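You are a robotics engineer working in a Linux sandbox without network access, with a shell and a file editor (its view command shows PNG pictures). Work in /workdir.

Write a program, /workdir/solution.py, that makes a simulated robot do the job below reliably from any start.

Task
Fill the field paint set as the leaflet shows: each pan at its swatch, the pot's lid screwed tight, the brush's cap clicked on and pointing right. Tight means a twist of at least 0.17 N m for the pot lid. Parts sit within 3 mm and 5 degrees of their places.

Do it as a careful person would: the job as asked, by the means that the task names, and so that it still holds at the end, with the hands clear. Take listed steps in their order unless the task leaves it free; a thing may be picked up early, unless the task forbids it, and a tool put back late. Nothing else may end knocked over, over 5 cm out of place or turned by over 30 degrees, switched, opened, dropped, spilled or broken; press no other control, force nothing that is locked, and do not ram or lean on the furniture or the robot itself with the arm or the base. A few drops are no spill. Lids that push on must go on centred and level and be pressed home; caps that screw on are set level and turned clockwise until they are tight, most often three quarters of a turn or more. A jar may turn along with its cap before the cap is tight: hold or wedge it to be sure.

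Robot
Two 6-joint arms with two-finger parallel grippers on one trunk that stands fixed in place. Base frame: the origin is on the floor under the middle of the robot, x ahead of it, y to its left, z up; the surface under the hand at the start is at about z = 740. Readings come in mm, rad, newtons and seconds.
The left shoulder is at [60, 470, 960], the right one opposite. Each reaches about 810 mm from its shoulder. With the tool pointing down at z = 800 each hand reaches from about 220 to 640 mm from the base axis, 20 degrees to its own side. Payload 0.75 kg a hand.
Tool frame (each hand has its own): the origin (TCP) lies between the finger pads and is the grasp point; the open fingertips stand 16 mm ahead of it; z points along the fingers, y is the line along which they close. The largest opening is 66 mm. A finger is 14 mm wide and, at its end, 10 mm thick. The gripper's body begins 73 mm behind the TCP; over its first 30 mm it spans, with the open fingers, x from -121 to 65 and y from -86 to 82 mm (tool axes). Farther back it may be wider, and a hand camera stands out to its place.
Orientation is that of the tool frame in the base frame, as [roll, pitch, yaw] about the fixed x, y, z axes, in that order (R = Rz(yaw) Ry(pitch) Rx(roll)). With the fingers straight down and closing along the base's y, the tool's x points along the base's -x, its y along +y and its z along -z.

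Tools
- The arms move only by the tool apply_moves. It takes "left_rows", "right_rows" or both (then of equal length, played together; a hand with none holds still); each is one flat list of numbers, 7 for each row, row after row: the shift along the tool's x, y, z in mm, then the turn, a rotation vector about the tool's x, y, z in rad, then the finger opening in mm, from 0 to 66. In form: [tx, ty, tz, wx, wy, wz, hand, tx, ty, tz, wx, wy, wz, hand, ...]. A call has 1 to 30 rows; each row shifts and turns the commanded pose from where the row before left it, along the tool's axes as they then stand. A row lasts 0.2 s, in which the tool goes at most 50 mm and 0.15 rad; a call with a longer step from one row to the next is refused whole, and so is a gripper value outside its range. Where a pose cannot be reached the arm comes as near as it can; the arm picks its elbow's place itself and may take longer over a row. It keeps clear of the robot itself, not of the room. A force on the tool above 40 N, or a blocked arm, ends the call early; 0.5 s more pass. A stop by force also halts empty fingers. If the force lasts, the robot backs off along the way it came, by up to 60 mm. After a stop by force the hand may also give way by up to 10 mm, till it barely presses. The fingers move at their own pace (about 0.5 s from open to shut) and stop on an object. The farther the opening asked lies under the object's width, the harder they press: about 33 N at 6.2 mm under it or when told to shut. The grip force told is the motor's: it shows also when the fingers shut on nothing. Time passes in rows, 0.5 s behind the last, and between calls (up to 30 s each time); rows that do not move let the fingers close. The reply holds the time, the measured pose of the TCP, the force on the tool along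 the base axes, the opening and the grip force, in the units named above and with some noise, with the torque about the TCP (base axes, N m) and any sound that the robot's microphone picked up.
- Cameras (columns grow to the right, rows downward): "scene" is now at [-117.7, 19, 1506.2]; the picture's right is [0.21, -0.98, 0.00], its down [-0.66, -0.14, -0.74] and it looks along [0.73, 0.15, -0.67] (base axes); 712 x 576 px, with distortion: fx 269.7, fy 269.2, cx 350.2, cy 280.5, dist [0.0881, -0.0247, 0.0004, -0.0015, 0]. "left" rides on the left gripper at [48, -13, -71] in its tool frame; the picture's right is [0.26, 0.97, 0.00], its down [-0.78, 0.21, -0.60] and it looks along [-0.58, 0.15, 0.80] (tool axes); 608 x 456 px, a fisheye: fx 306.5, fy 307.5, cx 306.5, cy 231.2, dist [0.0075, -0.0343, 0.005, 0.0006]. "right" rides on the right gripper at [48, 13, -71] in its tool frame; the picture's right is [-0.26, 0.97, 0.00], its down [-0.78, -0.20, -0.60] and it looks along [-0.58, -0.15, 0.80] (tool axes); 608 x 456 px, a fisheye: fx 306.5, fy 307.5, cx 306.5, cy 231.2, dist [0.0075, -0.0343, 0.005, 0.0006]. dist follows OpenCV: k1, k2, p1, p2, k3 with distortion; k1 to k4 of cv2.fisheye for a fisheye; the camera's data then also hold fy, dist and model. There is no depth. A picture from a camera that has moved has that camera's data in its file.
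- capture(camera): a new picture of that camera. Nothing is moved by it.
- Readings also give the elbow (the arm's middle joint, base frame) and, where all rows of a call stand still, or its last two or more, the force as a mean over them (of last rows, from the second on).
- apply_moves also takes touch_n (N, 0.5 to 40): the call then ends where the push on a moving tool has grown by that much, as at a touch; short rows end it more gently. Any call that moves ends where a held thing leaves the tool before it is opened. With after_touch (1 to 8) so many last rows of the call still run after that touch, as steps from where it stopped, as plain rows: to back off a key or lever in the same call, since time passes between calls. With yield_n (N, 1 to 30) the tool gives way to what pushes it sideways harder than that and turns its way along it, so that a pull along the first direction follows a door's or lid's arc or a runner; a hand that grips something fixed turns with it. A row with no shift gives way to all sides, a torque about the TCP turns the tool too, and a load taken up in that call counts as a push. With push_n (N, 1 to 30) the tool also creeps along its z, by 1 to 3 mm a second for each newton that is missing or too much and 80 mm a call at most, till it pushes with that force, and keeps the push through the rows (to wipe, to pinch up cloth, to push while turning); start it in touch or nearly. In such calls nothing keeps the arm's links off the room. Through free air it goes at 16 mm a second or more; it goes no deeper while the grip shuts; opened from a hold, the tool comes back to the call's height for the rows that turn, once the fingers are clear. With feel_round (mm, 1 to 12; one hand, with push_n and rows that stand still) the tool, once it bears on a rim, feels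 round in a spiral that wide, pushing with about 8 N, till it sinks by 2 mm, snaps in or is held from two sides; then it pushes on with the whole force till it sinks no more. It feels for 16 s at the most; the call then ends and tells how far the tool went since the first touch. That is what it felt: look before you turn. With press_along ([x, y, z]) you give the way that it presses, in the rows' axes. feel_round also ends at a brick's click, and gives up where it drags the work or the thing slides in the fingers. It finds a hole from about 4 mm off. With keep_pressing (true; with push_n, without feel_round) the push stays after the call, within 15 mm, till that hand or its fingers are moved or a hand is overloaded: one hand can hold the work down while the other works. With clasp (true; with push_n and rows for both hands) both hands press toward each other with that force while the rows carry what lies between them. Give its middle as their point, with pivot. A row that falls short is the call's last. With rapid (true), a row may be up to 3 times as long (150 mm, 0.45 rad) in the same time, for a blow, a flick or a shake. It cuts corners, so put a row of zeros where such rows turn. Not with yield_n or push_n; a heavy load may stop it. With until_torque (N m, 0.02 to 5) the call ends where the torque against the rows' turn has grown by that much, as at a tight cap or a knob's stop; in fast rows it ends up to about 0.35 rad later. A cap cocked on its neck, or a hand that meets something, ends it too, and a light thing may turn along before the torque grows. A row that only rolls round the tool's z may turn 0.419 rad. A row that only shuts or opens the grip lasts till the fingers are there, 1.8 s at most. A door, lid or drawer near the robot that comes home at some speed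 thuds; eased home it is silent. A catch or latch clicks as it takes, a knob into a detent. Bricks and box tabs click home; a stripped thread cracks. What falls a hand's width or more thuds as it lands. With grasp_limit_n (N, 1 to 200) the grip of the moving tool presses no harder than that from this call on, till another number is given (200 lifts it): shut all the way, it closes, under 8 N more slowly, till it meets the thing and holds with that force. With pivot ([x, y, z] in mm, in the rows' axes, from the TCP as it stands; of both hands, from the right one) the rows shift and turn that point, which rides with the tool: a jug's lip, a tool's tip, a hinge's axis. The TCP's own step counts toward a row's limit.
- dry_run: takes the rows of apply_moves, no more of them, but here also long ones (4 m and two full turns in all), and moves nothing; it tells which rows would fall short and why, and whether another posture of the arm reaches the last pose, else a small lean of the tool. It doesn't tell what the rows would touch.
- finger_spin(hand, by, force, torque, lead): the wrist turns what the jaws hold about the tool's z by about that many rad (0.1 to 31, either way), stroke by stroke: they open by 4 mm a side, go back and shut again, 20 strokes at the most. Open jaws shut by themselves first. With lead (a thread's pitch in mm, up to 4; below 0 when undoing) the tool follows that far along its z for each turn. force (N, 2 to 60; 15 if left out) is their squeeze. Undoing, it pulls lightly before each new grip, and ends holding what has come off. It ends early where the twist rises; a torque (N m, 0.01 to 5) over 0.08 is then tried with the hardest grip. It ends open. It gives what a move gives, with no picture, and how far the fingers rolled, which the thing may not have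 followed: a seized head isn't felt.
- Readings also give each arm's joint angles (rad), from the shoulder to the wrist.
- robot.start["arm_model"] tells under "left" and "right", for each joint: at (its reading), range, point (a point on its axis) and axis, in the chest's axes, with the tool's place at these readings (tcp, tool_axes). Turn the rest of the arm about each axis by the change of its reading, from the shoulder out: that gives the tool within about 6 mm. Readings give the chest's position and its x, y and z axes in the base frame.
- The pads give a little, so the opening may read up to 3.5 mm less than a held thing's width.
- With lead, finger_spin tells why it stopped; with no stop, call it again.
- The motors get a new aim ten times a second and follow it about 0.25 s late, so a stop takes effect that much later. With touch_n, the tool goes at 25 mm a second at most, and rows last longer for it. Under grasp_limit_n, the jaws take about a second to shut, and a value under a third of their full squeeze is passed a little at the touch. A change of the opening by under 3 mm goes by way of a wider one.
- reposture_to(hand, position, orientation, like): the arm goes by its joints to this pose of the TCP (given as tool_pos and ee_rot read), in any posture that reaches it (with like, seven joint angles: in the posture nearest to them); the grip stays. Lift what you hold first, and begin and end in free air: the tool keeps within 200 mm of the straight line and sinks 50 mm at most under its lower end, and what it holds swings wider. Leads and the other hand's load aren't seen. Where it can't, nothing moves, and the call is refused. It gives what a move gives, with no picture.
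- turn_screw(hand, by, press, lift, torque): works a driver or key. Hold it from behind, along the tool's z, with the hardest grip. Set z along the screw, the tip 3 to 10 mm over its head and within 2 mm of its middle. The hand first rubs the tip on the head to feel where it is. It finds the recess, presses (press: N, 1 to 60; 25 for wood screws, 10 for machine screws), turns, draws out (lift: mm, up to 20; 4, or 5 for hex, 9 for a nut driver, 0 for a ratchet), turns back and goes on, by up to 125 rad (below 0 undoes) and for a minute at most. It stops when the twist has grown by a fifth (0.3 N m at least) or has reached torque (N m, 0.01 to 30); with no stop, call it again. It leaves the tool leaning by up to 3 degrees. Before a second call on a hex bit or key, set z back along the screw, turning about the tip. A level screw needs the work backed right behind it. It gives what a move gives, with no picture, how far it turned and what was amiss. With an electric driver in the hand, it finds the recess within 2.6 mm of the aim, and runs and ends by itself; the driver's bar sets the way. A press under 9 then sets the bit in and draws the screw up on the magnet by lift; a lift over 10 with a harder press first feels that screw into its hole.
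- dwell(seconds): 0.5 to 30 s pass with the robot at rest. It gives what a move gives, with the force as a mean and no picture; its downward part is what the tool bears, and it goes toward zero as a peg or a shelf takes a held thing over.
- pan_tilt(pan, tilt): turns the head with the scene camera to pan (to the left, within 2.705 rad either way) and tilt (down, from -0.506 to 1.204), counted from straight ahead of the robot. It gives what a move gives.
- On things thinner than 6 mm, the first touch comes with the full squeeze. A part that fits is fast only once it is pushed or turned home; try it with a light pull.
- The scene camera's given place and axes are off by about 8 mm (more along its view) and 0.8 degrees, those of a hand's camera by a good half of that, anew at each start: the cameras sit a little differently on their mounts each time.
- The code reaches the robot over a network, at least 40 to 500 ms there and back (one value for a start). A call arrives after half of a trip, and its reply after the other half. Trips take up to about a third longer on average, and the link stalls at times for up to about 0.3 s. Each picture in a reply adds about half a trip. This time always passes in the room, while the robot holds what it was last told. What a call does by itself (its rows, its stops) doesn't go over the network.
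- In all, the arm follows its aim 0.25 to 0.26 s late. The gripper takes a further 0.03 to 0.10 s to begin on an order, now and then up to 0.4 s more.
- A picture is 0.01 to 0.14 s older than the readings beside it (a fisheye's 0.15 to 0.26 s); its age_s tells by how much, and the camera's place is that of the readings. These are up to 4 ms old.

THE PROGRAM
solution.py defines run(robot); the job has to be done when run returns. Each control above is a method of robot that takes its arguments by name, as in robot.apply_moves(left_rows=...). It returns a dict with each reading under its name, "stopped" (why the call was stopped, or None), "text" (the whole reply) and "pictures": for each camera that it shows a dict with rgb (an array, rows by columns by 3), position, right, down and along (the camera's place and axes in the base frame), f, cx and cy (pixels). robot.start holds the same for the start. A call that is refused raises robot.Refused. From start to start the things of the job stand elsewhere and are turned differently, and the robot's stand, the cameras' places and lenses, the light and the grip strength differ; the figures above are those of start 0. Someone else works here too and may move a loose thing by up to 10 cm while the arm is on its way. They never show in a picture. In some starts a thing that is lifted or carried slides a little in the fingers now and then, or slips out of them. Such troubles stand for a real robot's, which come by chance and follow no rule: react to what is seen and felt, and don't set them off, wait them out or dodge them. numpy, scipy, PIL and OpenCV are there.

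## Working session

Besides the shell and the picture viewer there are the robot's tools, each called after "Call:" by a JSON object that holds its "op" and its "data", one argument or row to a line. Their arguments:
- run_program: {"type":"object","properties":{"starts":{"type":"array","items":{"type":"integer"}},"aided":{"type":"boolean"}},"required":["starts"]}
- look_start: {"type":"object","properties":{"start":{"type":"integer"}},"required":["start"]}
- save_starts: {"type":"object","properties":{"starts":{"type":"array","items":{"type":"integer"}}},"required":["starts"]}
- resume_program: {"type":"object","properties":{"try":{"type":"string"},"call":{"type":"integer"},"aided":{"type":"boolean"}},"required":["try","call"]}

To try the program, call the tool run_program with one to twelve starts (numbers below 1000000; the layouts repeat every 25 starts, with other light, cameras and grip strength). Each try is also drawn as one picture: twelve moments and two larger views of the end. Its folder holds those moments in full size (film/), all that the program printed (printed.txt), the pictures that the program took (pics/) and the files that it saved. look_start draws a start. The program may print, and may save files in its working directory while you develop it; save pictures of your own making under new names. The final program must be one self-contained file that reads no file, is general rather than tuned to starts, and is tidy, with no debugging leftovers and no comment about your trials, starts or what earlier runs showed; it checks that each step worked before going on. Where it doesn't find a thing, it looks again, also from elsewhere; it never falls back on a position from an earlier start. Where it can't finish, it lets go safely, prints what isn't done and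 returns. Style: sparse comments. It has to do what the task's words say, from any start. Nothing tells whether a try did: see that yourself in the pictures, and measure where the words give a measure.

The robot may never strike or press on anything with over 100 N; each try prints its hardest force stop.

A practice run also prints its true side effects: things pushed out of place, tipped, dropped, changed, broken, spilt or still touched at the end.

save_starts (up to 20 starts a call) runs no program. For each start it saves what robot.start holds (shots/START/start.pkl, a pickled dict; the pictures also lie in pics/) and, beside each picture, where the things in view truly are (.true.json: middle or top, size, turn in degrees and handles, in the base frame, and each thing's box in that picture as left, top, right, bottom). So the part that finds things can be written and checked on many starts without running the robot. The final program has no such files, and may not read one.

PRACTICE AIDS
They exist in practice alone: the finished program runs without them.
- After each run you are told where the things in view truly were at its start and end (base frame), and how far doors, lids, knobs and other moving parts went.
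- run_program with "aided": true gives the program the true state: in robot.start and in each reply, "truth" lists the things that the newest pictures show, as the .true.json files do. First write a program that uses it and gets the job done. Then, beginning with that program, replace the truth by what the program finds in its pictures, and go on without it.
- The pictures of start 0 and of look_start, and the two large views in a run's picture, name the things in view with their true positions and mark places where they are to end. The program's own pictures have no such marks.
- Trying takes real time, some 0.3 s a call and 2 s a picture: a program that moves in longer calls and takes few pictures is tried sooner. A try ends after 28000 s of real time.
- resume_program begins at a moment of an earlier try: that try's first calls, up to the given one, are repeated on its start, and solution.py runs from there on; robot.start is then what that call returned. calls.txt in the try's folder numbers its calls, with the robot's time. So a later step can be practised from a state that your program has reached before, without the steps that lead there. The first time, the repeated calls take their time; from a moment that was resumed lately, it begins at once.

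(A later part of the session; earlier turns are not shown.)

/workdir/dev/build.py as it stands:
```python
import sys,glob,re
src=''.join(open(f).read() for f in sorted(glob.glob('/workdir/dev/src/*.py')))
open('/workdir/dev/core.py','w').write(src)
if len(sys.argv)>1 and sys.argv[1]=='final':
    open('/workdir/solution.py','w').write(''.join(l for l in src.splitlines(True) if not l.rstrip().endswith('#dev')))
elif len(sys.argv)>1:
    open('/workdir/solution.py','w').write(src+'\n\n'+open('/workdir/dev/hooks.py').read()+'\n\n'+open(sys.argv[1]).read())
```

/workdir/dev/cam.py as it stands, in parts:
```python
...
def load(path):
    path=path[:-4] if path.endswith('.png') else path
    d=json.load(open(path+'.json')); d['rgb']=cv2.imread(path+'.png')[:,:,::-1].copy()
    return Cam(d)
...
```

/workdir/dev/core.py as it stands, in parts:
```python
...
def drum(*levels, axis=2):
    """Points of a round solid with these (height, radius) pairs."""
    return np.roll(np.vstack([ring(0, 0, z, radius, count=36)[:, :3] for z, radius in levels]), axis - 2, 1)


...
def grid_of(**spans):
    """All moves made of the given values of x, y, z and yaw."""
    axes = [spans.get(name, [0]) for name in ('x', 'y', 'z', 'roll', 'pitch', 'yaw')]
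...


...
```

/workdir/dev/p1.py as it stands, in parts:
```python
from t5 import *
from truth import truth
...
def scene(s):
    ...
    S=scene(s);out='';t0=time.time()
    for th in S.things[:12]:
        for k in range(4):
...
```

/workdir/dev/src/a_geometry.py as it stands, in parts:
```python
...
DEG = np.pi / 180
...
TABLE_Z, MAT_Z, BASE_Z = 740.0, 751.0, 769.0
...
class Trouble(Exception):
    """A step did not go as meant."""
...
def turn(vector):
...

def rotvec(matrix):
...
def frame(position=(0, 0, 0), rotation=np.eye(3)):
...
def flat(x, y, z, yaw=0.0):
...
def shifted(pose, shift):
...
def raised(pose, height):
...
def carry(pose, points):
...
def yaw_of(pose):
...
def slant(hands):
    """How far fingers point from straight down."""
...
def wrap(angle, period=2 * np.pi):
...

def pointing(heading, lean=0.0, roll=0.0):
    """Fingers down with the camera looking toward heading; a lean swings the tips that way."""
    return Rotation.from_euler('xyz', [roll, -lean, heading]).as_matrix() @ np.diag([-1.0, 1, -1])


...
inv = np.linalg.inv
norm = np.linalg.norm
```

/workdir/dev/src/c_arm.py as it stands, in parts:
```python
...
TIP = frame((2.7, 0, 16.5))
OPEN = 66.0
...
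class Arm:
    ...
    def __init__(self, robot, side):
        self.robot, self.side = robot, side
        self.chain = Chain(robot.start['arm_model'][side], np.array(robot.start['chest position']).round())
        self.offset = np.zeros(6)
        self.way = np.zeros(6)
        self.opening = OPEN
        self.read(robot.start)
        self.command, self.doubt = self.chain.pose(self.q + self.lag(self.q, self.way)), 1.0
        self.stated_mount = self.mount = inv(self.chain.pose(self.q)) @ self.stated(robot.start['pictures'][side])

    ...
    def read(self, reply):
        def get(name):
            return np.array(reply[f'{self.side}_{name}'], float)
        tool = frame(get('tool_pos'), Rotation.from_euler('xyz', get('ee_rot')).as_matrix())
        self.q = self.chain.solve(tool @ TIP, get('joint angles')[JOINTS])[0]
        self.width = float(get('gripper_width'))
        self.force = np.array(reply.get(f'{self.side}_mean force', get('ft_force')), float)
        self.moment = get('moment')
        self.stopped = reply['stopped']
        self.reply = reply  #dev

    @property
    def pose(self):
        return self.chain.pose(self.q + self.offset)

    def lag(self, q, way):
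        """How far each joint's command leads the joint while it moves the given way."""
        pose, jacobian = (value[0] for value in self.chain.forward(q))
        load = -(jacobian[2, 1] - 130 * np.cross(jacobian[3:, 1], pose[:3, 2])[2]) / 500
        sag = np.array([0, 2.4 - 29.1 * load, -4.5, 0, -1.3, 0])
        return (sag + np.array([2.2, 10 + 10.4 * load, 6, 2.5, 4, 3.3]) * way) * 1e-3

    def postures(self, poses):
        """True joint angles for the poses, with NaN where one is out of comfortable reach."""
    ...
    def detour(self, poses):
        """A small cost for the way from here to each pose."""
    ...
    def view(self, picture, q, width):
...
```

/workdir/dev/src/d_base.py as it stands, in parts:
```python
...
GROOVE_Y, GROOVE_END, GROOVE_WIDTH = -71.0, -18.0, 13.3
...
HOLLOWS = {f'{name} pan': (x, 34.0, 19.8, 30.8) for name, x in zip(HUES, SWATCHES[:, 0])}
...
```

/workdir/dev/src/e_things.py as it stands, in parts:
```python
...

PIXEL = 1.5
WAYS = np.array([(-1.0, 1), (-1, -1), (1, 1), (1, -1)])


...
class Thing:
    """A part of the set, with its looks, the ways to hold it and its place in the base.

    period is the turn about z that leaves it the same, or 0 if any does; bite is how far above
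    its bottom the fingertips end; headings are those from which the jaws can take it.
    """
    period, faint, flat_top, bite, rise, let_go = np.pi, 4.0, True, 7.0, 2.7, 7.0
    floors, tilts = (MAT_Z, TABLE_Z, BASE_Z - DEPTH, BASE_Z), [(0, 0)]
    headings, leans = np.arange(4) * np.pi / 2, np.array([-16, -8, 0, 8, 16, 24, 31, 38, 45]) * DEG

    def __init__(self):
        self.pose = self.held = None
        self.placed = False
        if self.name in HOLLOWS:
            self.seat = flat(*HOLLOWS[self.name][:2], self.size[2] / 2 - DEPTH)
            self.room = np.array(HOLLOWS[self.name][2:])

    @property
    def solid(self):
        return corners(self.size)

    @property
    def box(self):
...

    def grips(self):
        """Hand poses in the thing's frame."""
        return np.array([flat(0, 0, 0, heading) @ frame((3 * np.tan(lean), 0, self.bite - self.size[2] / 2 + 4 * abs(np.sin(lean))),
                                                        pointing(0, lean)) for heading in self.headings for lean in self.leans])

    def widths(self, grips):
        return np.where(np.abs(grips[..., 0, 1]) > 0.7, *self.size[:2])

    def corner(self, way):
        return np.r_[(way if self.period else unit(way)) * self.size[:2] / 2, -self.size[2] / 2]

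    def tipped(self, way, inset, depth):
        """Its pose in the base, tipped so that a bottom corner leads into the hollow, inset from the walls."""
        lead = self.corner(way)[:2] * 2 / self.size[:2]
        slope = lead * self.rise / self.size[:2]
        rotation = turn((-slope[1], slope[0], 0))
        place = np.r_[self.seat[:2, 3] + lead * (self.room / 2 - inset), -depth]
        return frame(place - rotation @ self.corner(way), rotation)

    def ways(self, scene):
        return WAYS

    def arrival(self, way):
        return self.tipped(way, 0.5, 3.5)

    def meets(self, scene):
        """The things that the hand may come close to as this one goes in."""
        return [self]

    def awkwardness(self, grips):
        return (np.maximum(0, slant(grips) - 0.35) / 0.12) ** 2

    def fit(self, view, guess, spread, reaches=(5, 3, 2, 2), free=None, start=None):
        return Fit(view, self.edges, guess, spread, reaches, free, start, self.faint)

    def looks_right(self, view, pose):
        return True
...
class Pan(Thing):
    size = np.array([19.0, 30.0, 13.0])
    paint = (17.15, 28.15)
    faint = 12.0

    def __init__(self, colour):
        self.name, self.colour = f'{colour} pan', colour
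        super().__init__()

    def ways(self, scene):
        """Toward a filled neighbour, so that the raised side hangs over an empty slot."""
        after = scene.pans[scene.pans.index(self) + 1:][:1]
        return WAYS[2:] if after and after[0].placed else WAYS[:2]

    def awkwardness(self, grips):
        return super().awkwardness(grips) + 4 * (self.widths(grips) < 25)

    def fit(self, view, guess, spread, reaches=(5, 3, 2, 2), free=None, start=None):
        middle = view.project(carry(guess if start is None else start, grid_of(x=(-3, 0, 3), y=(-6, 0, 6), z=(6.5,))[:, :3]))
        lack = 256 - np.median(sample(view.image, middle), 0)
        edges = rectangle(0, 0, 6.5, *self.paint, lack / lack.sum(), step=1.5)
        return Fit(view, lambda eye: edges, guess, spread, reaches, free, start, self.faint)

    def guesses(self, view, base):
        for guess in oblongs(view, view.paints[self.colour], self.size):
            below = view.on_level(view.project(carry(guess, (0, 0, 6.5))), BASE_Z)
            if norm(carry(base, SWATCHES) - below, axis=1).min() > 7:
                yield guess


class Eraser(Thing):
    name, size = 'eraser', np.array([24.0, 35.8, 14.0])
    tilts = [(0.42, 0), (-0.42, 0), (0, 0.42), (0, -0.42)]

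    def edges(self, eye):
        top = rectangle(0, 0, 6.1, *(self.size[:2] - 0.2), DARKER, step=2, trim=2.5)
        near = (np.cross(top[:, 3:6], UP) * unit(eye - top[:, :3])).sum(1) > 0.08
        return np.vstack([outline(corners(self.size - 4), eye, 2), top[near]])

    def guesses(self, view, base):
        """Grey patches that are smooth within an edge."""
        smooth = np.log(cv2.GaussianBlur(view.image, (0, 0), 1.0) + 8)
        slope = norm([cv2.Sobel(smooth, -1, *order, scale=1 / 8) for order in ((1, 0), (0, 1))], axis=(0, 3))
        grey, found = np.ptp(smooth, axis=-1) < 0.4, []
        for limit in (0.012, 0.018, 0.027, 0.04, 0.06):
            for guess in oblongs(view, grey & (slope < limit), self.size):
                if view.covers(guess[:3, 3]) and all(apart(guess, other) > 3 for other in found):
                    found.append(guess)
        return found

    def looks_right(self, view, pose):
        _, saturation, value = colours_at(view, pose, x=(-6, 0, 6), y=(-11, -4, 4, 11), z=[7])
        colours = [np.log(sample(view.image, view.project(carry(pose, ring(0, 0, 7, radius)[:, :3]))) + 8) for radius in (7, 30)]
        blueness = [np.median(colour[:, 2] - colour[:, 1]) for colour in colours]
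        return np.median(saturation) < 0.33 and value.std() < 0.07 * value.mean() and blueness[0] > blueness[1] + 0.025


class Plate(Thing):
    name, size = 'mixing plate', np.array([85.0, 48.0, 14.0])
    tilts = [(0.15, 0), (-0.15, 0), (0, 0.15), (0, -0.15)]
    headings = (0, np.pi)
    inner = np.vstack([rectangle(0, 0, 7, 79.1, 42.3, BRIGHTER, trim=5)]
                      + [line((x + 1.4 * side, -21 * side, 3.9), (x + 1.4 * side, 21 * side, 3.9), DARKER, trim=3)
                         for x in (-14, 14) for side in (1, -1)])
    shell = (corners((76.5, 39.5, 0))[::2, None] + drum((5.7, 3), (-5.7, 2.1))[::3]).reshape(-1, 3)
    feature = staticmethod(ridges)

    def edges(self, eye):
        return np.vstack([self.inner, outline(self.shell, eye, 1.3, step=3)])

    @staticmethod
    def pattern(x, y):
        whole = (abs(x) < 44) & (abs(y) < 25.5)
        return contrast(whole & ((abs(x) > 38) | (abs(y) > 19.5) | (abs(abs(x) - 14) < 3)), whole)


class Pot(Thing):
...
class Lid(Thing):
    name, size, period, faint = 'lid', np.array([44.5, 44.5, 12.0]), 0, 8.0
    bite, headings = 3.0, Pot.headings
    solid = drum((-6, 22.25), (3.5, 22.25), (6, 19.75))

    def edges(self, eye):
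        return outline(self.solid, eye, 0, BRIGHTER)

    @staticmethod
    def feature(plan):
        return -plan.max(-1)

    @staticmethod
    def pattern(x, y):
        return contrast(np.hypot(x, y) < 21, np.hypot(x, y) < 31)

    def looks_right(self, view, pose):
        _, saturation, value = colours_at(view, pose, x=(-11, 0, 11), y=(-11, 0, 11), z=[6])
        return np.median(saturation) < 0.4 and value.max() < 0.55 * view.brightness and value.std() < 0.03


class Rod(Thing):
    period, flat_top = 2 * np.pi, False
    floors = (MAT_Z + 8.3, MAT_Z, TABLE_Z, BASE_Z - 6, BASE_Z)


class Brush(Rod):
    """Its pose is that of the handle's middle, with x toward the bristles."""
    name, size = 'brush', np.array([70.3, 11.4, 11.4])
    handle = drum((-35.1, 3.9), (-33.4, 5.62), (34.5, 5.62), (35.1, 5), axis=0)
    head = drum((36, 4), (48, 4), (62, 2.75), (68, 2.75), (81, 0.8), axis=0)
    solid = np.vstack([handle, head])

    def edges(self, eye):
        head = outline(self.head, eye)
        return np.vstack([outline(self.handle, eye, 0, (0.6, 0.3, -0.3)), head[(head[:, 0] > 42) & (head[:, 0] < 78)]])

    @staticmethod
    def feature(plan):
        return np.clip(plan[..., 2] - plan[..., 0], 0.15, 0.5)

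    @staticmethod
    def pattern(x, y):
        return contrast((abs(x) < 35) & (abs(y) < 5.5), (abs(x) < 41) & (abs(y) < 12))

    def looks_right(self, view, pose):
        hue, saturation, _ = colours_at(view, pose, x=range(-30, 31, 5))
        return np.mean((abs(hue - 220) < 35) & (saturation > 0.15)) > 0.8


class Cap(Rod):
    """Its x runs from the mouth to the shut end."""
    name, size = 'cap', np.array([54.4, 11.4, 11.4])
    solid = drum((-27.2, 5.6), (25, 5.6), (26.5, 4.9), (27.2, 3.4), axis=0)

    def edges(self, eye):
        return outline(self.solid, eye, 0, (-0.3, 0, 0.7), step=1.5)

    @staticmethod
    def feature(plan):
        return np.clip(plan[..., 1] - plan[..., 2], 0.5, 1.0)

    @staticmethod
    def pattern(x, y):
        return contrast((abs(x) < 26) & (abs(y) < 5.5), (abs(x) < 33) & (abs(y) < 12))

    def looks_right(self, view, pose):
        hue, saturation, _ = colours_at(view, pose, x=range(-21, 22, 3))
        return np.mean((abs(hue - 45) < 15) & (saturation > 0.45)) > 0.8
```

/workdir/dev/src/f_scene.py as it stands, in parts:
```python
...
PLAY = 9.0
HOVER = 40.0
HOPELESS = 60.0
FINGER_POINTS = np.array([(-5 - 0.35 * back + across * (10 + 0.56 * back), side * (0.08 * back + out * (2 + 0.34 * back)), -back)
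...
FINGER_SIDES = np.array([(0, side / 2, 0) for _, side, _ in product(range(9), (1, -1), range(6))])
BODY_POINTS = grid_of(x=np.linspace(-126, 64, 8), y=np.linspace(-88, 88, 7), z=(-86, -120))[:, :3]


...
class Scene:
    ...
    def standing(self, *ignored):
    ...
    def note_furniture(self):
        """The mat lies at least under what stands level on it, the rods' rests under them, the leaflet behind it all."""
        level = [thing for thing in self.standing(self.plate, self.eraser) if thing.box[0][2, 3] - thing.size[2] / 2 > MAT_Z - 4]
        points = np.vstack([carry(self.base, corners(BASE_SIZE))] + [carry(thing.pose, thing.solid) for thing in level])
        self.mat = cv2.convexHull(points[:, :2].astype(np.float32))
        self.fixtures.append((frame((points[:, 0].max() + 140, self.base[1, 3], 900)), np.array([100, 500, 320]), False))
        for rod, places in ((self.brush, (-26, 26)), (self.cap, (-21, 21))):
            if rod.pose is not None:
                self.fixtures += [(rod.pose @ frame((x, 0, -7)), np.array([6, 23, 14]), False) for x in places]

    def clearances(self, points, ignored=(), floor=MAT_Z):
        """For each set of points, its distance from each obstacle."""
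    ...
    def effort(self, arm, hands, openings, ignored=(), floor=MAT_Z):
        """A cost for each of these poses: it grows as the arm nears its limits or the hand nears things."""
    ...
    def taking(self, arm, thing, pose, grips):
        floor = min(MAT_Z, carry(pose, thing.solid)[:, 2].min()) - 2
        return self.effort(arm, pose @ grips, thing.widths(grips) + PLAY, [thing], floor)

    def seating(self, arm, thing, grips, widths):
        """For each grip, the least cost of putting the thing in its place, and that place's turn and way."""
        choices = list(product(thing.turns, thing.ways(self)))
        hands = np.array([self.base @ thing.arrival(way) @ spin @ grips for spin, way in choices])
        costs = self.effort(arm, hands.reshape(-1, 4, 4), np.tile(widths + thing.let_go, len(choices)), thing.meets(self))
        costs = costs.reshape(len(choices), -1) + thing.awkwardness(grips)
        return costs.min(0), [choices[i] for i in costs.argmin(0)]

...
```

View /workdir/dev/img/a.png

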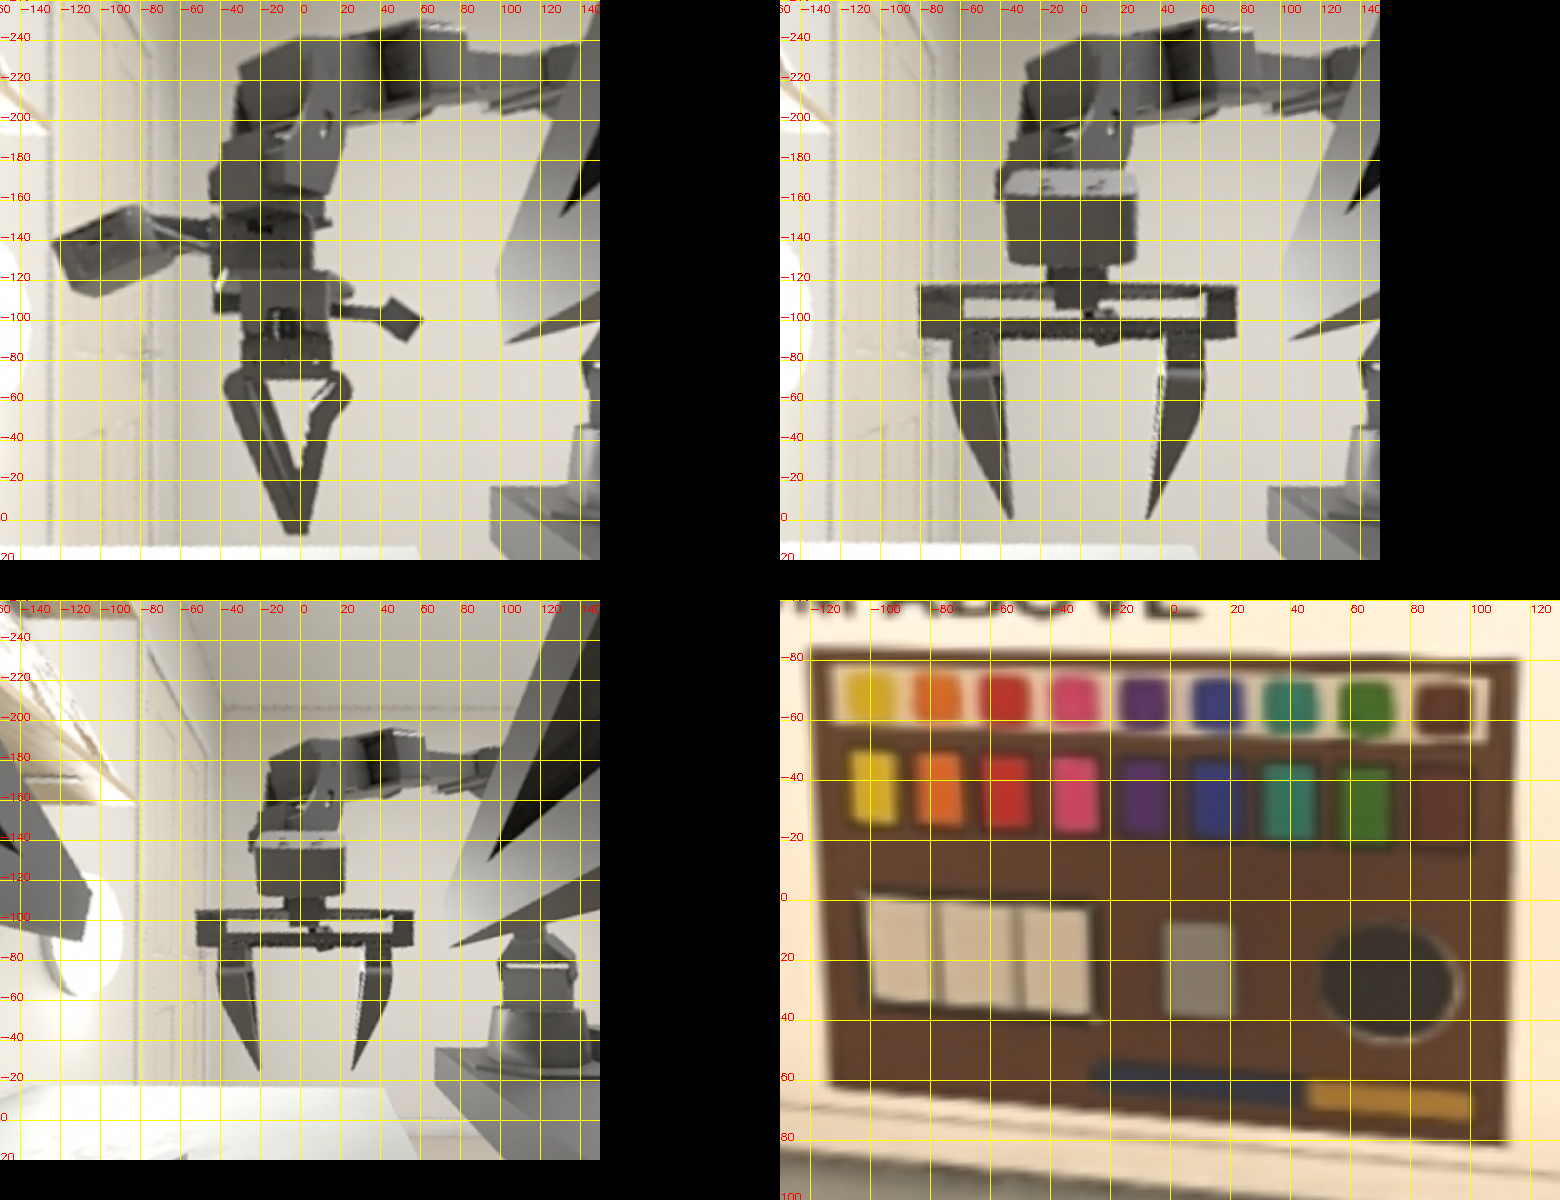

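```bash
cd /workdir/dev; cat x3.py; python - <<'EOF'
import numpy as np,cv2
H=cv2.getPerspectiveTransform(np.float32([(-121,-83),(116,-80),(111,82),(-113,62)]),np.float32([(-113,85),(113,85),(113,-85),(-113,-85)]))
print(cv2.perspectiveTransform(np.float32([[(-26,57),(45,64),(100,69),(9.5,23),(72,28),(-9,-65)]]),H))
import pickle
L=pickle.load(open('/workdir/runs/014_start3/log.pkl','rb'))
r=L['calls'][0][2];print(r.keys());print(r['text'])
print(L['start']['arm_model']['left']['range'])
EOF
```

```text
exec(open('/workdir/dev/x1.py').read().split('def grips')[0].replace("""    for a in arms:
        t=park[a.side]@inv(TIP)
        a.read""","""    for a in []:
        t=park[a.side]@inv(TIP)
        a.read""").replace("for p in((540,s*70,760),(500,s*250,760),(340,s*240,760)):","for p in((520,s*70,760),):"))
def grips(lean,tip=-1.0):
    return [frame((s*3.5*np.tan(lean),0,tip+5*np.sin(lean)),pointing(h,lean)) for h,s in((0,1),(np.pi,-1))]
def cornered(sx,sy,al,be,inset,z):
    R=turn((-sy*be,sx*al,0));c=np.array([sx*9.5,sy*15,-6.5])
    return frame(np.array([sx*(9.9-inset[0]),sy*(15.4-inset[1]),z])-R@c,R)
@logged
def run(robot):
    arms,park,base,pans=setup(robot)
    plans=[]
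    for p in pans:
        if p.pose is None: continue
        P=flat(*p.pose[:2,3],MAT_Z+6.5,yaw_of(p.pose))
        for lean in (0,10,20,30):
            for a in arms:
                for g in grips(lean*DEG):
                    if a.reaches(P@g,raised(P@g,40)): plans.append((lean,a,g,p,P))
    lean,a,g,p,P=min(plans,key=lambda t:t[0]);say(p.name,a.side,lean)
    sgn=1 if a.side=='left' else -1
    def measure(tag,guess,spread,S=None,corner=None):
        nonlocal base
        v=a.look();f=p.fit(v,guess,spread,free=v.lit);note('pan',pose=f.pose,colour=p.colour)
        b=find_base(v,base,[carry(inv(base)@f.pose,corners(p.size))]) if S is not None else None
        old=base
        if b: base=b.pose
        if S is not None:
            e=inv(base@S)@f.pose
            say('  ',tag,round(float(f.share),2),b and round(float(b.share),2),'rel',e[:3,3],rotvec(e)/DEG,'corner gap',None if corner is None else (np.array([9.9,15.4,0])-carry(e,corner)*np.r_[np.sign(corner[:2]),-1]),'base moved',(inv(old@S)@base@S)[:3,3],'F',a.force)
        return f
    a.go(42,raised(P@g,90),raised(P@g,30));f=measure('',P,(3,3,1,.01,.01,.2));P=flat(*f.pose[:2,3],MAT_Z+6.5,yaw_of(f.pose))
    rng=np.random.default_rng(0)
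    for trial in range(9):
        a.go(raised(P@g,3),pace=10);e1=a.pose[2,3]-(P@g)[2,3]
        if e1>1: a.go(P@g,pace=4)
        say('at grasp',e1,a.pose[:3,3]-(P@g)[:3,3])
        a.go(23,rest=1);held=inv(a.pose)@P;held[1,3]=0
        i=(0,1,2,1,0,2,1,3,2)[trial];i=i if sgn>0 else 8-i
        al,be=((8,5),(8,5),(11,7),(6,4))[trial%4];al*=DEG;be*=DEG
        S=flat(SWATCHES[i,0],34,0);sx=-sgn;sy=(1,-1)[trial%2]
        if (inv(base@S)@a.pose)[0,0]*sgn>0 and trial==0 or trial==0 and not a.reaches(base@S@cornered(sx,sy,al,be,(2,2),0)@inv(held)):
            if a.reaches(base@S@flat(0,0,0,np.pi)@cornered(-sx,-sy,al,be,(2,2),0)@inv(held)): held=held@flat(0,0,0,np.pi);g=flat(0,0,0,np.pi)@g
        def H(inset,z): return base@S@cornered(sx,sy,al,be,inset,z)@inv(held)
        if not a.reaches(H((2,2),0),H((2,2),30)):
            sx=-sx
            S=flat(SWATCHES[0 if sgn>0 else 8,0],34,0);sx=-sgn
        c=np.array([sx*9.5,sy*15,-6.5]);say('trial',trial,i,al/DEG,be/DEG,sx,sy,'w',a.width)
        a.go(raised(a.pose,40 if trial==0 else 22),*([H((2,2),30)] if trial==0 else []),H((2,2.5),9),last=12)
        f=measure('hover',a.pose@held,(2,1,1.5,.02,.05,.05),S,c);held=inv(a.pose)@f.pose
        a.go(H((2,2.5),-2.5),pace=4,touching=True)
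        measure('touch',a.pose@held,(1,1,1,.02,.05,.05),S,c)
        a.go(H((-1.2,-1.2),-4.5),pace=1.5,touching=True)
        f=measure('slide',a.pose@held,(1,1,1,.02,.05,.05),S,c)
        a.go(38,raised(a.pose,22),pace=12)
        f=measure('FINAL',f.pose,(2,2,3,.1,.1,.1),S)
        P=flat(*f.pose[:3,3],yaw_of(f.pose))
    a.go(raised(a.pose,60),park[a.side])
[[[-18.855803   -69.89597   ]
  [ 51.48335    -71.16799   ]
  [102.735855   -71.62687   ]
  [ 17.228485   -27.78502   ]
  [ 76.42652    -28.842503  ]
  [  0.26166388  67.49604   ]]]
dict_keys(['stopped', 'text', 'time_s', 'left_tool_pos', 'left_ee_rot', 'left_ft_force', 'left_moment', 'left_gripper_width', 'left_gripper_force', 'left_joint angles', 'left_elbow', 'right_tool_pos', 'right_ee_rot', 'right_ft_force', 'right_moment', 'right_gripper_width', 'right_gripper_force', 'right_joint angles', 'right_elbow', "right joints allow a turn about the tool's z of", 'chest position', 'chest axes', 'head pan, tilt', 'truth', 'pictures'])
time_s: 3.1
left_tool_pos: [266.4, 115.6, 1085.5]
left_ee_rot: [3.135, -0.007, 3.14]
left_ft_force: [-0.9, 1.3, -0.3]
left_moment: [-0.02, -0.09, 0.01]
left_gripper_width: 66.1
left_gripper_force: 0.1
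left_joint angles: [1.044, 0.19, 0.0, 1.241, 0.003, 1.721, 1.042]
left_elbow: [117.6, 372.4, 1244.9]
right_tool_pos: [303.4, -419.8, 946.1]
right_ee_rot: [-3.138, -0.006, -3.14]
right_ft_force: [3.5, 0.0, 0.2]
right_moment: [0.01, 0.09, 0.0]
right_gripper_width: 66.2
right_gripper_force: 0.0
right_joint angles: [0.206, -0.279, 0.0, 2.258, -0.002, 1.169, 0.202]
right_elbow: [34.7, -472.8, 1263.7]
right joints allow a turn about the tool's z of: [2.793, -3.142]
chest position: [-0.0, 0.1, 960.0]
chest axes: [[1.0, 0.0, 0.0], [0.0, 1.0, 0.0], [0.0, 0.0, 1.0]]
head pan, tilt: [-0.101, 0.962]
[[-3.05433, 3.05433], [-1.81514, 1.22173], [0.0, 0.0], [0.03491, 3.10669], [-3.05433, 3.05433], [-1.8326, 2.19911], [-3.05433, 3.05433]]
```

```bash
cd /workdir/dev; python - <<'EOF'
import re
def sub(path, old, new):
    s=open(path).read(); assert s.count(old)==1,(path,old,s.count(old)); open(path,'w').write(s.replace(old,new))
A='src/a_geometry.py';C='src/c_arm.py';E='src/e_things.py';F='src/f_scene.py';D='src/d_base.py'
sub(A,'''def pointing(''','''def alike(a, b, distance, angle):
    return norm(a[:3, 3] - b[:3, 3]) < distance and norm(rotvec(inv(a) @ b)) < angle


def pointing(''')
sub(C,'''        self.opening = OPEN
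        self.read(robot.start)
''','''        self.opening, self.load = OPEN, None
        self.read(robot.start)
        self.outward = np.sign(self.chain.shoulder[1])
        self.home = frame((300, 420 * self.outward, 930), pointing(0))
''')
sub(C,'''        self.stopped = reply['stopped']
''','''        self.stopped, self.text = reply['stopped'], reply['text']
''')
sub(C,'''    def lag(self''','''    @property
    def holding(self):
        return self.width > self.opening + 2

    def lag(self''')
sub(E,'''    headings, leans = np.arange(4) * np.pi / 2, np.array([-16, -8, 0, 8, 16, 24, 31, 38, 45]) * DEG

    def __init__(self):
        self.pose = self.held = None
        self.placed = False
''','''    headings, leans = np.arange(4) * np.pi / 2, np.array([-16, -8, 0, 8, 16, 24, 31, 38, 45]) * DEG
    skews, bother = (), 7.0

    def __init__(self):
        self.pose = self.held = self.last_seen = None
        self.placed, self.seen_from = False, np.inf
''')
sub(E,'''    def grips(self):
        """Hand poses in the thing's frame."""
        return np.array([flat(0, 0, 0, heading) @ frame((3 * np.tan(lean), 0, self.bite - self.size[2] / 2 + 4 * abs(np.sin(lean))),
                                                        pointing(0, lean)) for heading in self.headings for lean in self.leans])

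    def widths(self, grips):
        return np.where(np.abs(grips[..., 0, 1]) > 0.7, *self.size[:2])
''','''    def grips(self):
        """Hand poses in the thing's frame; those askew are for what lies far off."""
        angles = list(product(self.headings, self.leans))
        angles += [(heading + skew, lean) for heading, skew, lean in product(self.headings, self.skews, self.leans[-3:])]
        return np.array([flat(0, 0, 0, heading) @ self.grip(lean) for heading, lean in angles])

    def grip(self, lean):
        return frame((3 * np.tan(lean), 0, self.bite - self.size[2] / 2 + 4 * abs(np.sin(lean))), pointing(0, lean))

    def widths(self, grips):
        return np.where(np.abs(grips[..., 0, 1]) > 0.7, *self.size[:2])

    def spans(self, grips):
        return np.abs(grips[..., :2, 1]) @ self.size[:2] if self.skews else self.widths(grips)

    def skew(self, grips):
        return np.abs(grips[..., :2, 1]).min(-1) * bool(self.skews)

    def squared(self, held):
        """Its pose in the hand once the jaws have centred it and turned it to face them."""
        if not self.period:
            held = held @ flat(0, 0, 0, np.arctan2(-held[1, 0], held[1, 1]))
        jaw = held[1, :3]
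        face = np.sign(jaw) * (np.abs(jaw) == np.abs(jaw).max())
        return frame(held[:3, 3] * (1, 0, 1), held[:3, :3] @ turn(np.cross(face, jaw)))

    def update(self, pose, view):
        """Takes a new pose, turned as much like the old one as the thing's shape allows."""
        if self.pose is not None:
            back = yaw_of(inv(pose) @ self.pose)
            pose = pose @ flat(0, 0, 0, back - wrap(back, self.likeness) if self.period else back)
        self.pose, self.last_seen, self.seen_from = pose, pose[:3, 3], norm(view.eye - pose[:3, 3])

    def lose(self):
        self.pose, self.held, self.placed, self.seen_from = None, None, False, np.inf
''')
sub(E,'''    period, faint, flat_top, bite, rise, let_go = np.pi, 4.0, True, 7.0, 2.7, 7.0
''','''    period = likeness = np.pi
    faint, flat_top, bite, rise, let_go = 4.0, True, 7.0, 2.7, 6.0
''')
sub(E,'''        return (np.maximum(0, slant(grips) - 0.35) / 0.12) ** 2

''','''        return (np.maximum(0, slant(grips) - 0.35) / 0.12) ** 2 + (self.skew(grips) / 0.07) ** 2

''')
sub(E,'''    faint = 12.0

    def __init__(self, colour):''','''    faint, skews = 12.0, SKEWS

    def __init__(self, colour):''')
sub(E,'''    name, size = 'eraser', np.array([24.0, 35.8, 14.0])
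''','''    name, size, skews = 'eraser', np.array([24.0, 35.8, 14.0]), SKEWS
''')
sub(E,'''    headings = (0, np.pi)
    inner''','''    headings, rise = (0, np.pi), 4.0
    inner''')
sub(E,'''PIXEL = 1.5
''','''PIXEL = 1.5
SKEWS = np.array([-26, -13, 13, 26]) * DEG
''')
sub(E,'''    bite, headings = 3.0, Pot.headings
    solid = drum((-6, 22.25), (3.5, 22.25), (6, 19.75))
''','''    bite, headings = 3.0, Pot.headings
    seat = flat(*HOLLOWS['pot'][:2], 31)
    solid = drum((-6, 22.25), (3.5, 22.25), (6, 19.75))

    def grip(self, lean):
        return super().grip(lean) @ frame(TIP[:3, 3] * (1, 0, 0))

    def ways(self, scene):
        return WAYS[:1]

    def arrival(self, way):
        return self.seat

    def meets(self, scene):
        return [self, scene.pot]

    def awkwardness(self, grips):
        return (slant(grips) / 0.04) ** 2
''')
sub(E,'''    floors = (MAT_Z + 8.3, MAT_Z, TABLE_Z, BASE_Z - 6, BASE_Z)
''','''    floors = (MAT_Z + 8.3, MAT_Z, TABLE_Z, BASE_Z - 6, BASE_Z)
    let_go, bother = 4.0, 25.0
    turns = np.array([frame(rotation=turn((roll * DEG, 0, 0))) for roll in (0, -8, 8, -16, 16)])

    def grips(self):
        return np.array([frame((x, 0, 3.5 * abs(np.sin(lean)) - 3), pointing(heading, lean))
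                         for x, heading, lean in product(self.holds, (0, np.pi), self.leans)])

    def ways(self, scene):
        return WAYS[:1]
''')
sub(E,'''    name, size = 'brush', np.array([70.3, 11.4, 11.4])
''','''    name, size, likeness = 'brush', np.array([70.3, 11.4, 11.4]), 2 * np.pi
    seat, holds = flat(GROOVE_END + 35.2, GROOVE_Y, -0.35), (-10, 0, 10)
''')
sub(E,'''    def edges(self, eye):
        head = outline''','''    def arrival(self, way):
        return shifted(self.seat, (3, 0, 7))

    def edges(self, eye):
        head = outline''')
sub(E,'''    solid = drum((-27.2, 5.6), (25, 5.6), (26.5, 4.9), (27.2, 3.4), axis=0)
''','''    seat, holds = shifted(Brush.seat, (62.2, 0, 0)), (0, 20)
    solid = drum((-27.2, 5.6), (25, 5.6), (26.5, 4.9), (27.2, 3.4), axis=0)

    def arrival(self, way):
        return shifted(self.seat, (24, 0, 0))

    def meets(self, scene):
        return [self, scene.brush]

    def awkwardness(self, grips):
        """The camera is to look past the mouth, toward the brush."""
        return super().awkwardness(grips) + 50 * (grips[..., 0, 0] < 0)
''')
sub(F,'''BODY_POINTS = grid_of(x=np.linspace(-126, 64, 8), y=np.linspace(-88, 88, 7), z=(-86, -120))[:, :3]
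''','''BODY_POINTS = np.vstack([grid_of(x=(-30, 22), y=np.linspace(-86, 86, 7), z=(-86, -120)),
                         grid_of(x=(42, 65), y=(-26, 0, 26), z=(-85, -105)),
                         grid_of(x=(-126, -95, -65), y=(-28, 28), z=(-109, -155))])[:, :3]
''')
sub(F,'''        self.fixtures.append((frame((points[:, 0].max() + 140, self.base[1, 3], 900)), np.array([100, 500, 320]), False))
''','''        foot = max([points[:, 0].max()] + [carry(thing.pose, thing.solid)[:, 0].max() - 15 for thing in self.standing()]) + 35
        leaflet = frame((foot, self.base[1, 3], TABLE_Z), turn((0, 12 * DEG, 0))) @ frame((50, 0, 160))
        self.fixtures.append((leaflet, np.array([100, 560, 320]), False))
''')
sub(F,'''        return self.effort(arm, pose @ grips, thing.widths(grips) + PLAY, [thing], floor)
''','''        return self.effort(arm, pose @ grips, thing.spans(grips) + PLAY, [thing], floor) + (thing.skew(grips) / 0.12) ** 2
''')
s=open(F).read()
s=s[:s.index('    def seating(')]+'''    def seating(self, arm, thing, grips):
        """For each grip, the least cost of putting the thing in its place, and that place's turn and way."""
        choices = list(product(thing.turns, thing.ways(self)))
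        hands = np.array([self.base @ thing.arrival(way) @ spin @ grips for spin, way in choices])
        openings = np.tile(thing.widths(grips) + thing.let_go, len(choices))
        costs = self.effort(arm, hands.reshape(-1, 4, 4), openings, thing.meets(self))
        costs = costs.reshape(len(choices), -1) + thing.awkwardness(grips)
        return costs.min(0), [choices[i] for i in costs.argmin(0)]

    def spare_places(self, thing):
        """Free spots on the mat."""
        low, high = self.mat.min((0, 1)), self.mat.max((0, 1))
        spots = grid_of(x=np.arange(low[0], high[0], 24), y=np.arange(low[1], high[1], 24), z=[MAT_Z + thing.size[2] / 2])[:, :3]
        radius = norm(thing.solid[:, :2], axis=1).max()
        inside = np.array([cv2.pointPolygonTest(self.mat, spot[:2], True) for spot in spots]) > min(radius, 20) - 5
        free = self.clearances(spots[:, None], [thing], 0).min(-1) > radius + 7
        return spots[inside & free]

    def stopover(self, thing, first, grips, costs, second):
        """The best place for one arm to set a thing down and another to take it from: cost, first grip and place."""
        others = thing.grips()
        seat = self.seating(second, thing, others)[0]
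        others, seat = others[np.argsort(seat)[:14]], np.sort(seat)[:14]
        spots = self.spare_places(thing)
        far = sum(np.maximum(0, norm((spots - arm.chain.shoulder)[:, :2], axis=1) - 500) ** 2 for arm in (first, second))
        best = np.inf, None, None
        for spot in spots[np.argsort(far + norm(spots - self.base[:3, 3], axis=1))[:5]]:
            for yaw in np.arange(0, thing.period or 0.1, np.pi / 8):
                rest = flat(*spot, yaw)
                onward = (self.taking(second, thing, rest, others) + seat).min()
                if onward + costs.min() < best[0]:
                    there = self.taking(first, thing, rest, np.vstack(thing.turns[:, None] @ grips)).reshape(-1, len(grips))
                    cost = there.min(0) + costs
                    if cost.min() + onward < best[0]:
                        best = cost.min() + onward, grips[cost.argmin()], rest @ thing.turns[there[:, cost.argmin()].argmin()]
        return best

    def plan(self, thing):
        """The arm and grip to take a thing with, and where to set it down first if one move will not do."""
        grips = thing.grips()
        take = {arm: self.taking(arm, thing, thing.pose, grips) + arm.detour(raised(thing.pose, HOVER) @ grips) for arm in self.arms}
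        seat = {arm: self.seating(arm, thing, grips)[0] for arm in self.arms}
        best = min(((costs.min(), arm, grips[costs.argmin()], None) for arm in self.arms for costs in [take[arm] + seat[arm]]),
                   key=lambda option: option[0])
        for first, second in product(self.arms, repeat=2):
            bother = thing.bother + 2 * (first is not second)
            if take[first].min() + seat[second].min() + bother < min(best[0], HOPELESS):
                few = np.argsort(take[first])[:14]
                cost, grip, rest = self.stopover(thing, first, grips[few], take[first][few], second)
                if cost + bother < best[0]:
                    best = cost + bother, first, grip, rest
        if best[0] > HOPELESS:
            raise Trouble(f'no way was found to bring the {thing.name} to its place')
        return best
'''
s=s.replace('HOPELESS = 60.0','HOPELESS = 90.0')
open(F,'w').write(s)
EOF
python build.py; sed -i 's/for th in S.things\[:12\]/for th in S.things/; s/+(.w. if th in S.pans and th.widths(g)<25 else ..)/+("w" if th in S.pans and th.widths(g)<25 else "")+("s" if th.skew(g)>.1 else "")/' p1.py; export OMP_NUM_THREADS=1 OPENBLAS_NUM_THREADS=1; (timeout 550 python p1.py 0 > /tmp/p0.txt & timeout 550 python p1.py 1 > /tmp/p1.txt; wait); cat /tmp/p0.txt /tmp/p1.txt
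```

```text
Traceback (most recent call last):
  File "/workdir/dev/p1.py", line 15, in <module>
    try: c,a,g,rest=S.plan(th)
                    ~~~~~~^^^^
  File "/workdir/dev/core.py", line 1211, in plan
    take = {arm: self.taking(arm, thing, thing.pose, grips) + arm.detour(raised(thing.pose, HOVER) @ grips) for arm in self.arms}
                 ~~~~~~~~~~~^^^^^^^^^^^^^^^^^^^^^^^^^^^^^^^
  File "/workdir/dev/core.py", line 1169, in taking
    return self.effort(arm, pose @ grips, thing.spans(grips) + PLAY, [thing], floor) + (thing.skew(grips) / 0.12) ** 2
                                          ~~~~~~~~~~~^^^^^^^
  File "/workdir/dev/core.py", line 770, in spans
    return np.abs(grips[..., :2, 1]) @ self.size[:2] if self.skews else self.widths(grips)
                                                        ^^^^^^^^^^
ValueError: The truth value of an array with more than one element is ambiguous. Use a.any() or a.all()
Traceback (most recent call last):
  File "/workdir/dev/p1.py", line 15, in <module>
    try: c,a,g,rest=S.plan(th)
                    ~~~~~~^^^^
  File "/workdir/dev/core.py", line 1211, in plan
    take = {arm: self.taking(arm, thing, thing.pose, grips) + arm.detour(raised(thing.pose, HOVER) @ grips) for arm in self.arms}
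                 ~~~~~~~~~~~^^^^^^^^^^^^^^^^^^^^^^^^^^^^^^^
  File "/workdir/dev/core.py", line 1169, in taking
    return self.effort(arm, pose @ grips, thing.spans(grips) + PLAY, [thing], floor) + (thing.skew(grips) / 0.12) ** 2
                                          ~~~~~~~~~~~^^^^^^^
  File "/workdir/dev/core.py", line 770, in spans
    return np.abs(grips[..., :2, 1]) @ self.size[:2] if self.skews else self.widths(grips)
                                                        ^^^^^^^^^^
ValueError: The truth value of an array with more than one element is ambiguous. Use a.any() or a.all()
```

```bash
cd /workdir/dev; sed -i 's/^SKEWS = .*/SKEWS = (-26 * DEG, -13 * DEG, 13 * DEG, 26 * DEG)/' src/e_things.py; python build.py; export OMP_NUM_THREADS=1 OPENBLAS_NUM_THREADS=1; (timeout 550 python p1.py 0 > /tmp/p0.txt & timeout 550 python p1.py 1 > /tmp/p1.txt; wait); cat /tmp/p0.txt /tmp/p1.txt
```

```text
0  yeL24:15w orL31:12 reL24:14w >L8:4 piR8:15 >L16:6 puL24:9 blR24:18w >L16:6 teL8:4 grL45:49ws >L0:5 brL8:5 erR38:18 miL8:4 poR0:2 liR0:3 brL0:4 caL0:29 42s
2  yeR38:22w >L8:5 orR16:5 reL31:13 piR8:4 puR16:5 blR24:8 teL31:13 grR8:4 brR31:11 erR8:4 miL0:3 poR8:3 liR0:3 brL16:5 caL0:37 >R24:10 24s
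4  yeR45:21w >R8:4 orR16:5 reL24:17w >R8:5 piR8:4 puR16:7 blR8:5 teL16:5 grR31:16w >R8:4 brL24:7 erL31:25s >R8:4 miL0:20 >L31:12 poR0:3 liR0:3 brL24:10 caL0:26 51s
6  yeL45:21 >L8:4 orR24:9 reL24:8 piR16:5 puR24:7 blR24:8 teL8:6 grR38:17 brL24:8 erR8:4 miL8:4 poR0:3 liR0:3 brL0:4 caL16:35 19s
8  yeR24:14w orR8:5 reL31:13 piR8:4 puR8:4 blR8:4 teL16:7 grR16:14w >R8:4 brR24:6 erR8:4 miL0:3 poR8:3 liR0:3 brL8:4 caL0:35 >R24:8 23s
10  yeL45:28s >L8:4 orR24:7 reL24:9 piR16:5 puR24:15w >R8:4 blR16:5 teL16:7 grR38:19w >R8:4 brL31:13 erR8:4 miL0:4 poR0:3 liR0:3 brL8:4 caL16:44 >R16:12 30s
12  yeR24:14w orR8:5 reL31:16w >L8:5 piR8:4 puR8:4 blR8:4 teL16:7 grR16:10 brR24:6 erR8:4 FAIL poR8:3 liR0:3 brL8:4 caL0:35 >R24:8 26s
14  yeL24:9 orR24:12 reL24:9 piR16:6 puR24:7 blR24:14w >R8:4 teL16:6 grL38:21w >R8:4 brL24:9 erR8:4 miL0:4 poR0:3 liR0:3 brL0:4 caL16:34 25s
16  yeL45:27s >L8:4 orR24:10 reL31:16w >L0:4 piR16:6 puR24:8 blR24:6 teL16:7 grR24:6 brL24:10 erR8:4 miL0:4 poR0:3 liR0:3 brL0:4 caL16:36 19s
18  yeR45:39ws >R31:14 orR24:10 reL31:15 piR16:5 puR31:11 blR16:5 teL16:6 grR24:6 brL24:13 erR24:6 miL0:4 poR0:3 liR0:3 brL0:4 caL16:36 32s
20  yeL24:14w orR24:10 reL24:14w >L8:4 piR16:6 puR24:6 blR31:16w >R8:4 teL0:5 grR38:18w >R8:4 brL8:6 erR8:4 miL0:3 poR0:2 liR0:3 brL0:4 caL8:31 41s
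22  yeR38:17 orR24:7 reL31:17w >L0:5 piR16:5 puR24:10 blR16:5 teL16:7 grR31:16w >R8:4 brL24:12 erR16:5 miL0:4 poR0:3 liR0:3 brL8:4 caL31:40 >R0:5 23s
24  yeL45:21w >L8:3 orL31:12 reL24:13w >L8:4 piR31:11 puL31:15w >L8:4 blR24:16w >R16:6 teL0:5 grL38:46ws >L8:5 brL16:6 erR31:10 miL0:4 poR0:3 liR0:3 brL0:4 caL8:31 28s
1  yeL45:27s >L8:4 orR31:10 reL31:22s >L8:4 piR16:6 puR24:8 blR16:7 teL16:6 grR45:21w >R8:4 brL24:10 erR8:4 miL0:4 poR0:3 liR0:3 brL0:4 caL16:36 31s
3  yeL31:14 orR24:7 reL24:8 piR16:5 puR16:5 blR24:15w >R8:4 teL16:7 grR31:17w >R8:4 brL24:12 erR8:4 miL0:4 poR0:3 liR0:3 brL0:4 caL16:41 31s
5  yeL31:14 orL31:12 reL24:14w >L8:4 piR31:13 puL24:12 blR24:6 teL0:5 grL31:15 brL16:6 erR0:4 miL0:4 poR0:3 liR0:3 brL0:4 caL8:30 25s
7  yeL38:19 >L8:4 orR24:8 reL24:9 piR16:5 puR24:7 blR24:6 teL8:6 grR38:18w >R8:4 brL24:8 erR8:4 miL8:4 poR0:2 liR0:3 brL0:4 caL16:35 33s
9  yeR24:12w orR8:4 reL31:16w >L0:5 piR8:4 puR8:4 blR8:4 teL24:8 grR16:6 brR16:6 erR8:4 miL16:4 poR0:2 liR0:3 brL8:5 caL0:34 >R16:6 19s
11  yeL45:28s >L8:4 orR24:10 reL24:11 piR16:6 puL31:13 blR16:12w >R8:4 teL16:6 grR45:20w >R8:4 brR31:11 erR8:4 miL8:4 poR0:2 liR0:3 brL0:4 caL16:37 25s
13  yeR24:12w orR8:5 reL24:11 piR8:4 puR8:4 blR8:4 teL16:7 grR24:14w >R8:4 brR24:6 erR8:4 miL0:3 poR0:3 liR0:3 brL8:4 caL0:34 >R16:7 22s
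15  yeR38:16 orR24:7 reL38:19w >L0:4 piR16:5 puR24:6 blR8:4 teL24:8 grR24:10 brL31:17 erR8:4 miL0:4 poR0:3 liR0:3 brL8:4 caL24:44 >R16:8 19s
17  yeL38:26s >L8:3 orR24:10 reL31:16w >L8:4 piR16:5 puR24:7 blR16:5 teL16:6 grR24:9 brL24:10 erR8:4 miL8:4 poR0:3 liR0:3 brL0:4 caL16:41 22s
19  yeR31:12 orR8:5 reR38:17 piR8:4 puR8:4 blR8:4 teR24:8 grR24:7 brR24:6 erR31:26s >R8:4 miL0:4 poR0:3 liR0:3 brL8:5 caL0:35 >R24:8 32s
21  yeR31:20w orR16:5 reL38:18w >L0:4 piR8:4 puR16:5 blR8:6 teL24:9 grR16:12w >R8:4 brR24:10 erR16:8 miL8:4 poR0:3 liR0:3 brL8:5 caL0:36 >R24:8 33s
23  yeL45:28s >L8:4 orR24:6 reL31:13 piR16:5 puR24:6 blR24:6 teL16:7 grR31:17w >R8:4 brL24:12 erR8:4 miL0:4 poR8:3 liR0:3 brL8:4 caL0:40 >R31:13 26s
```

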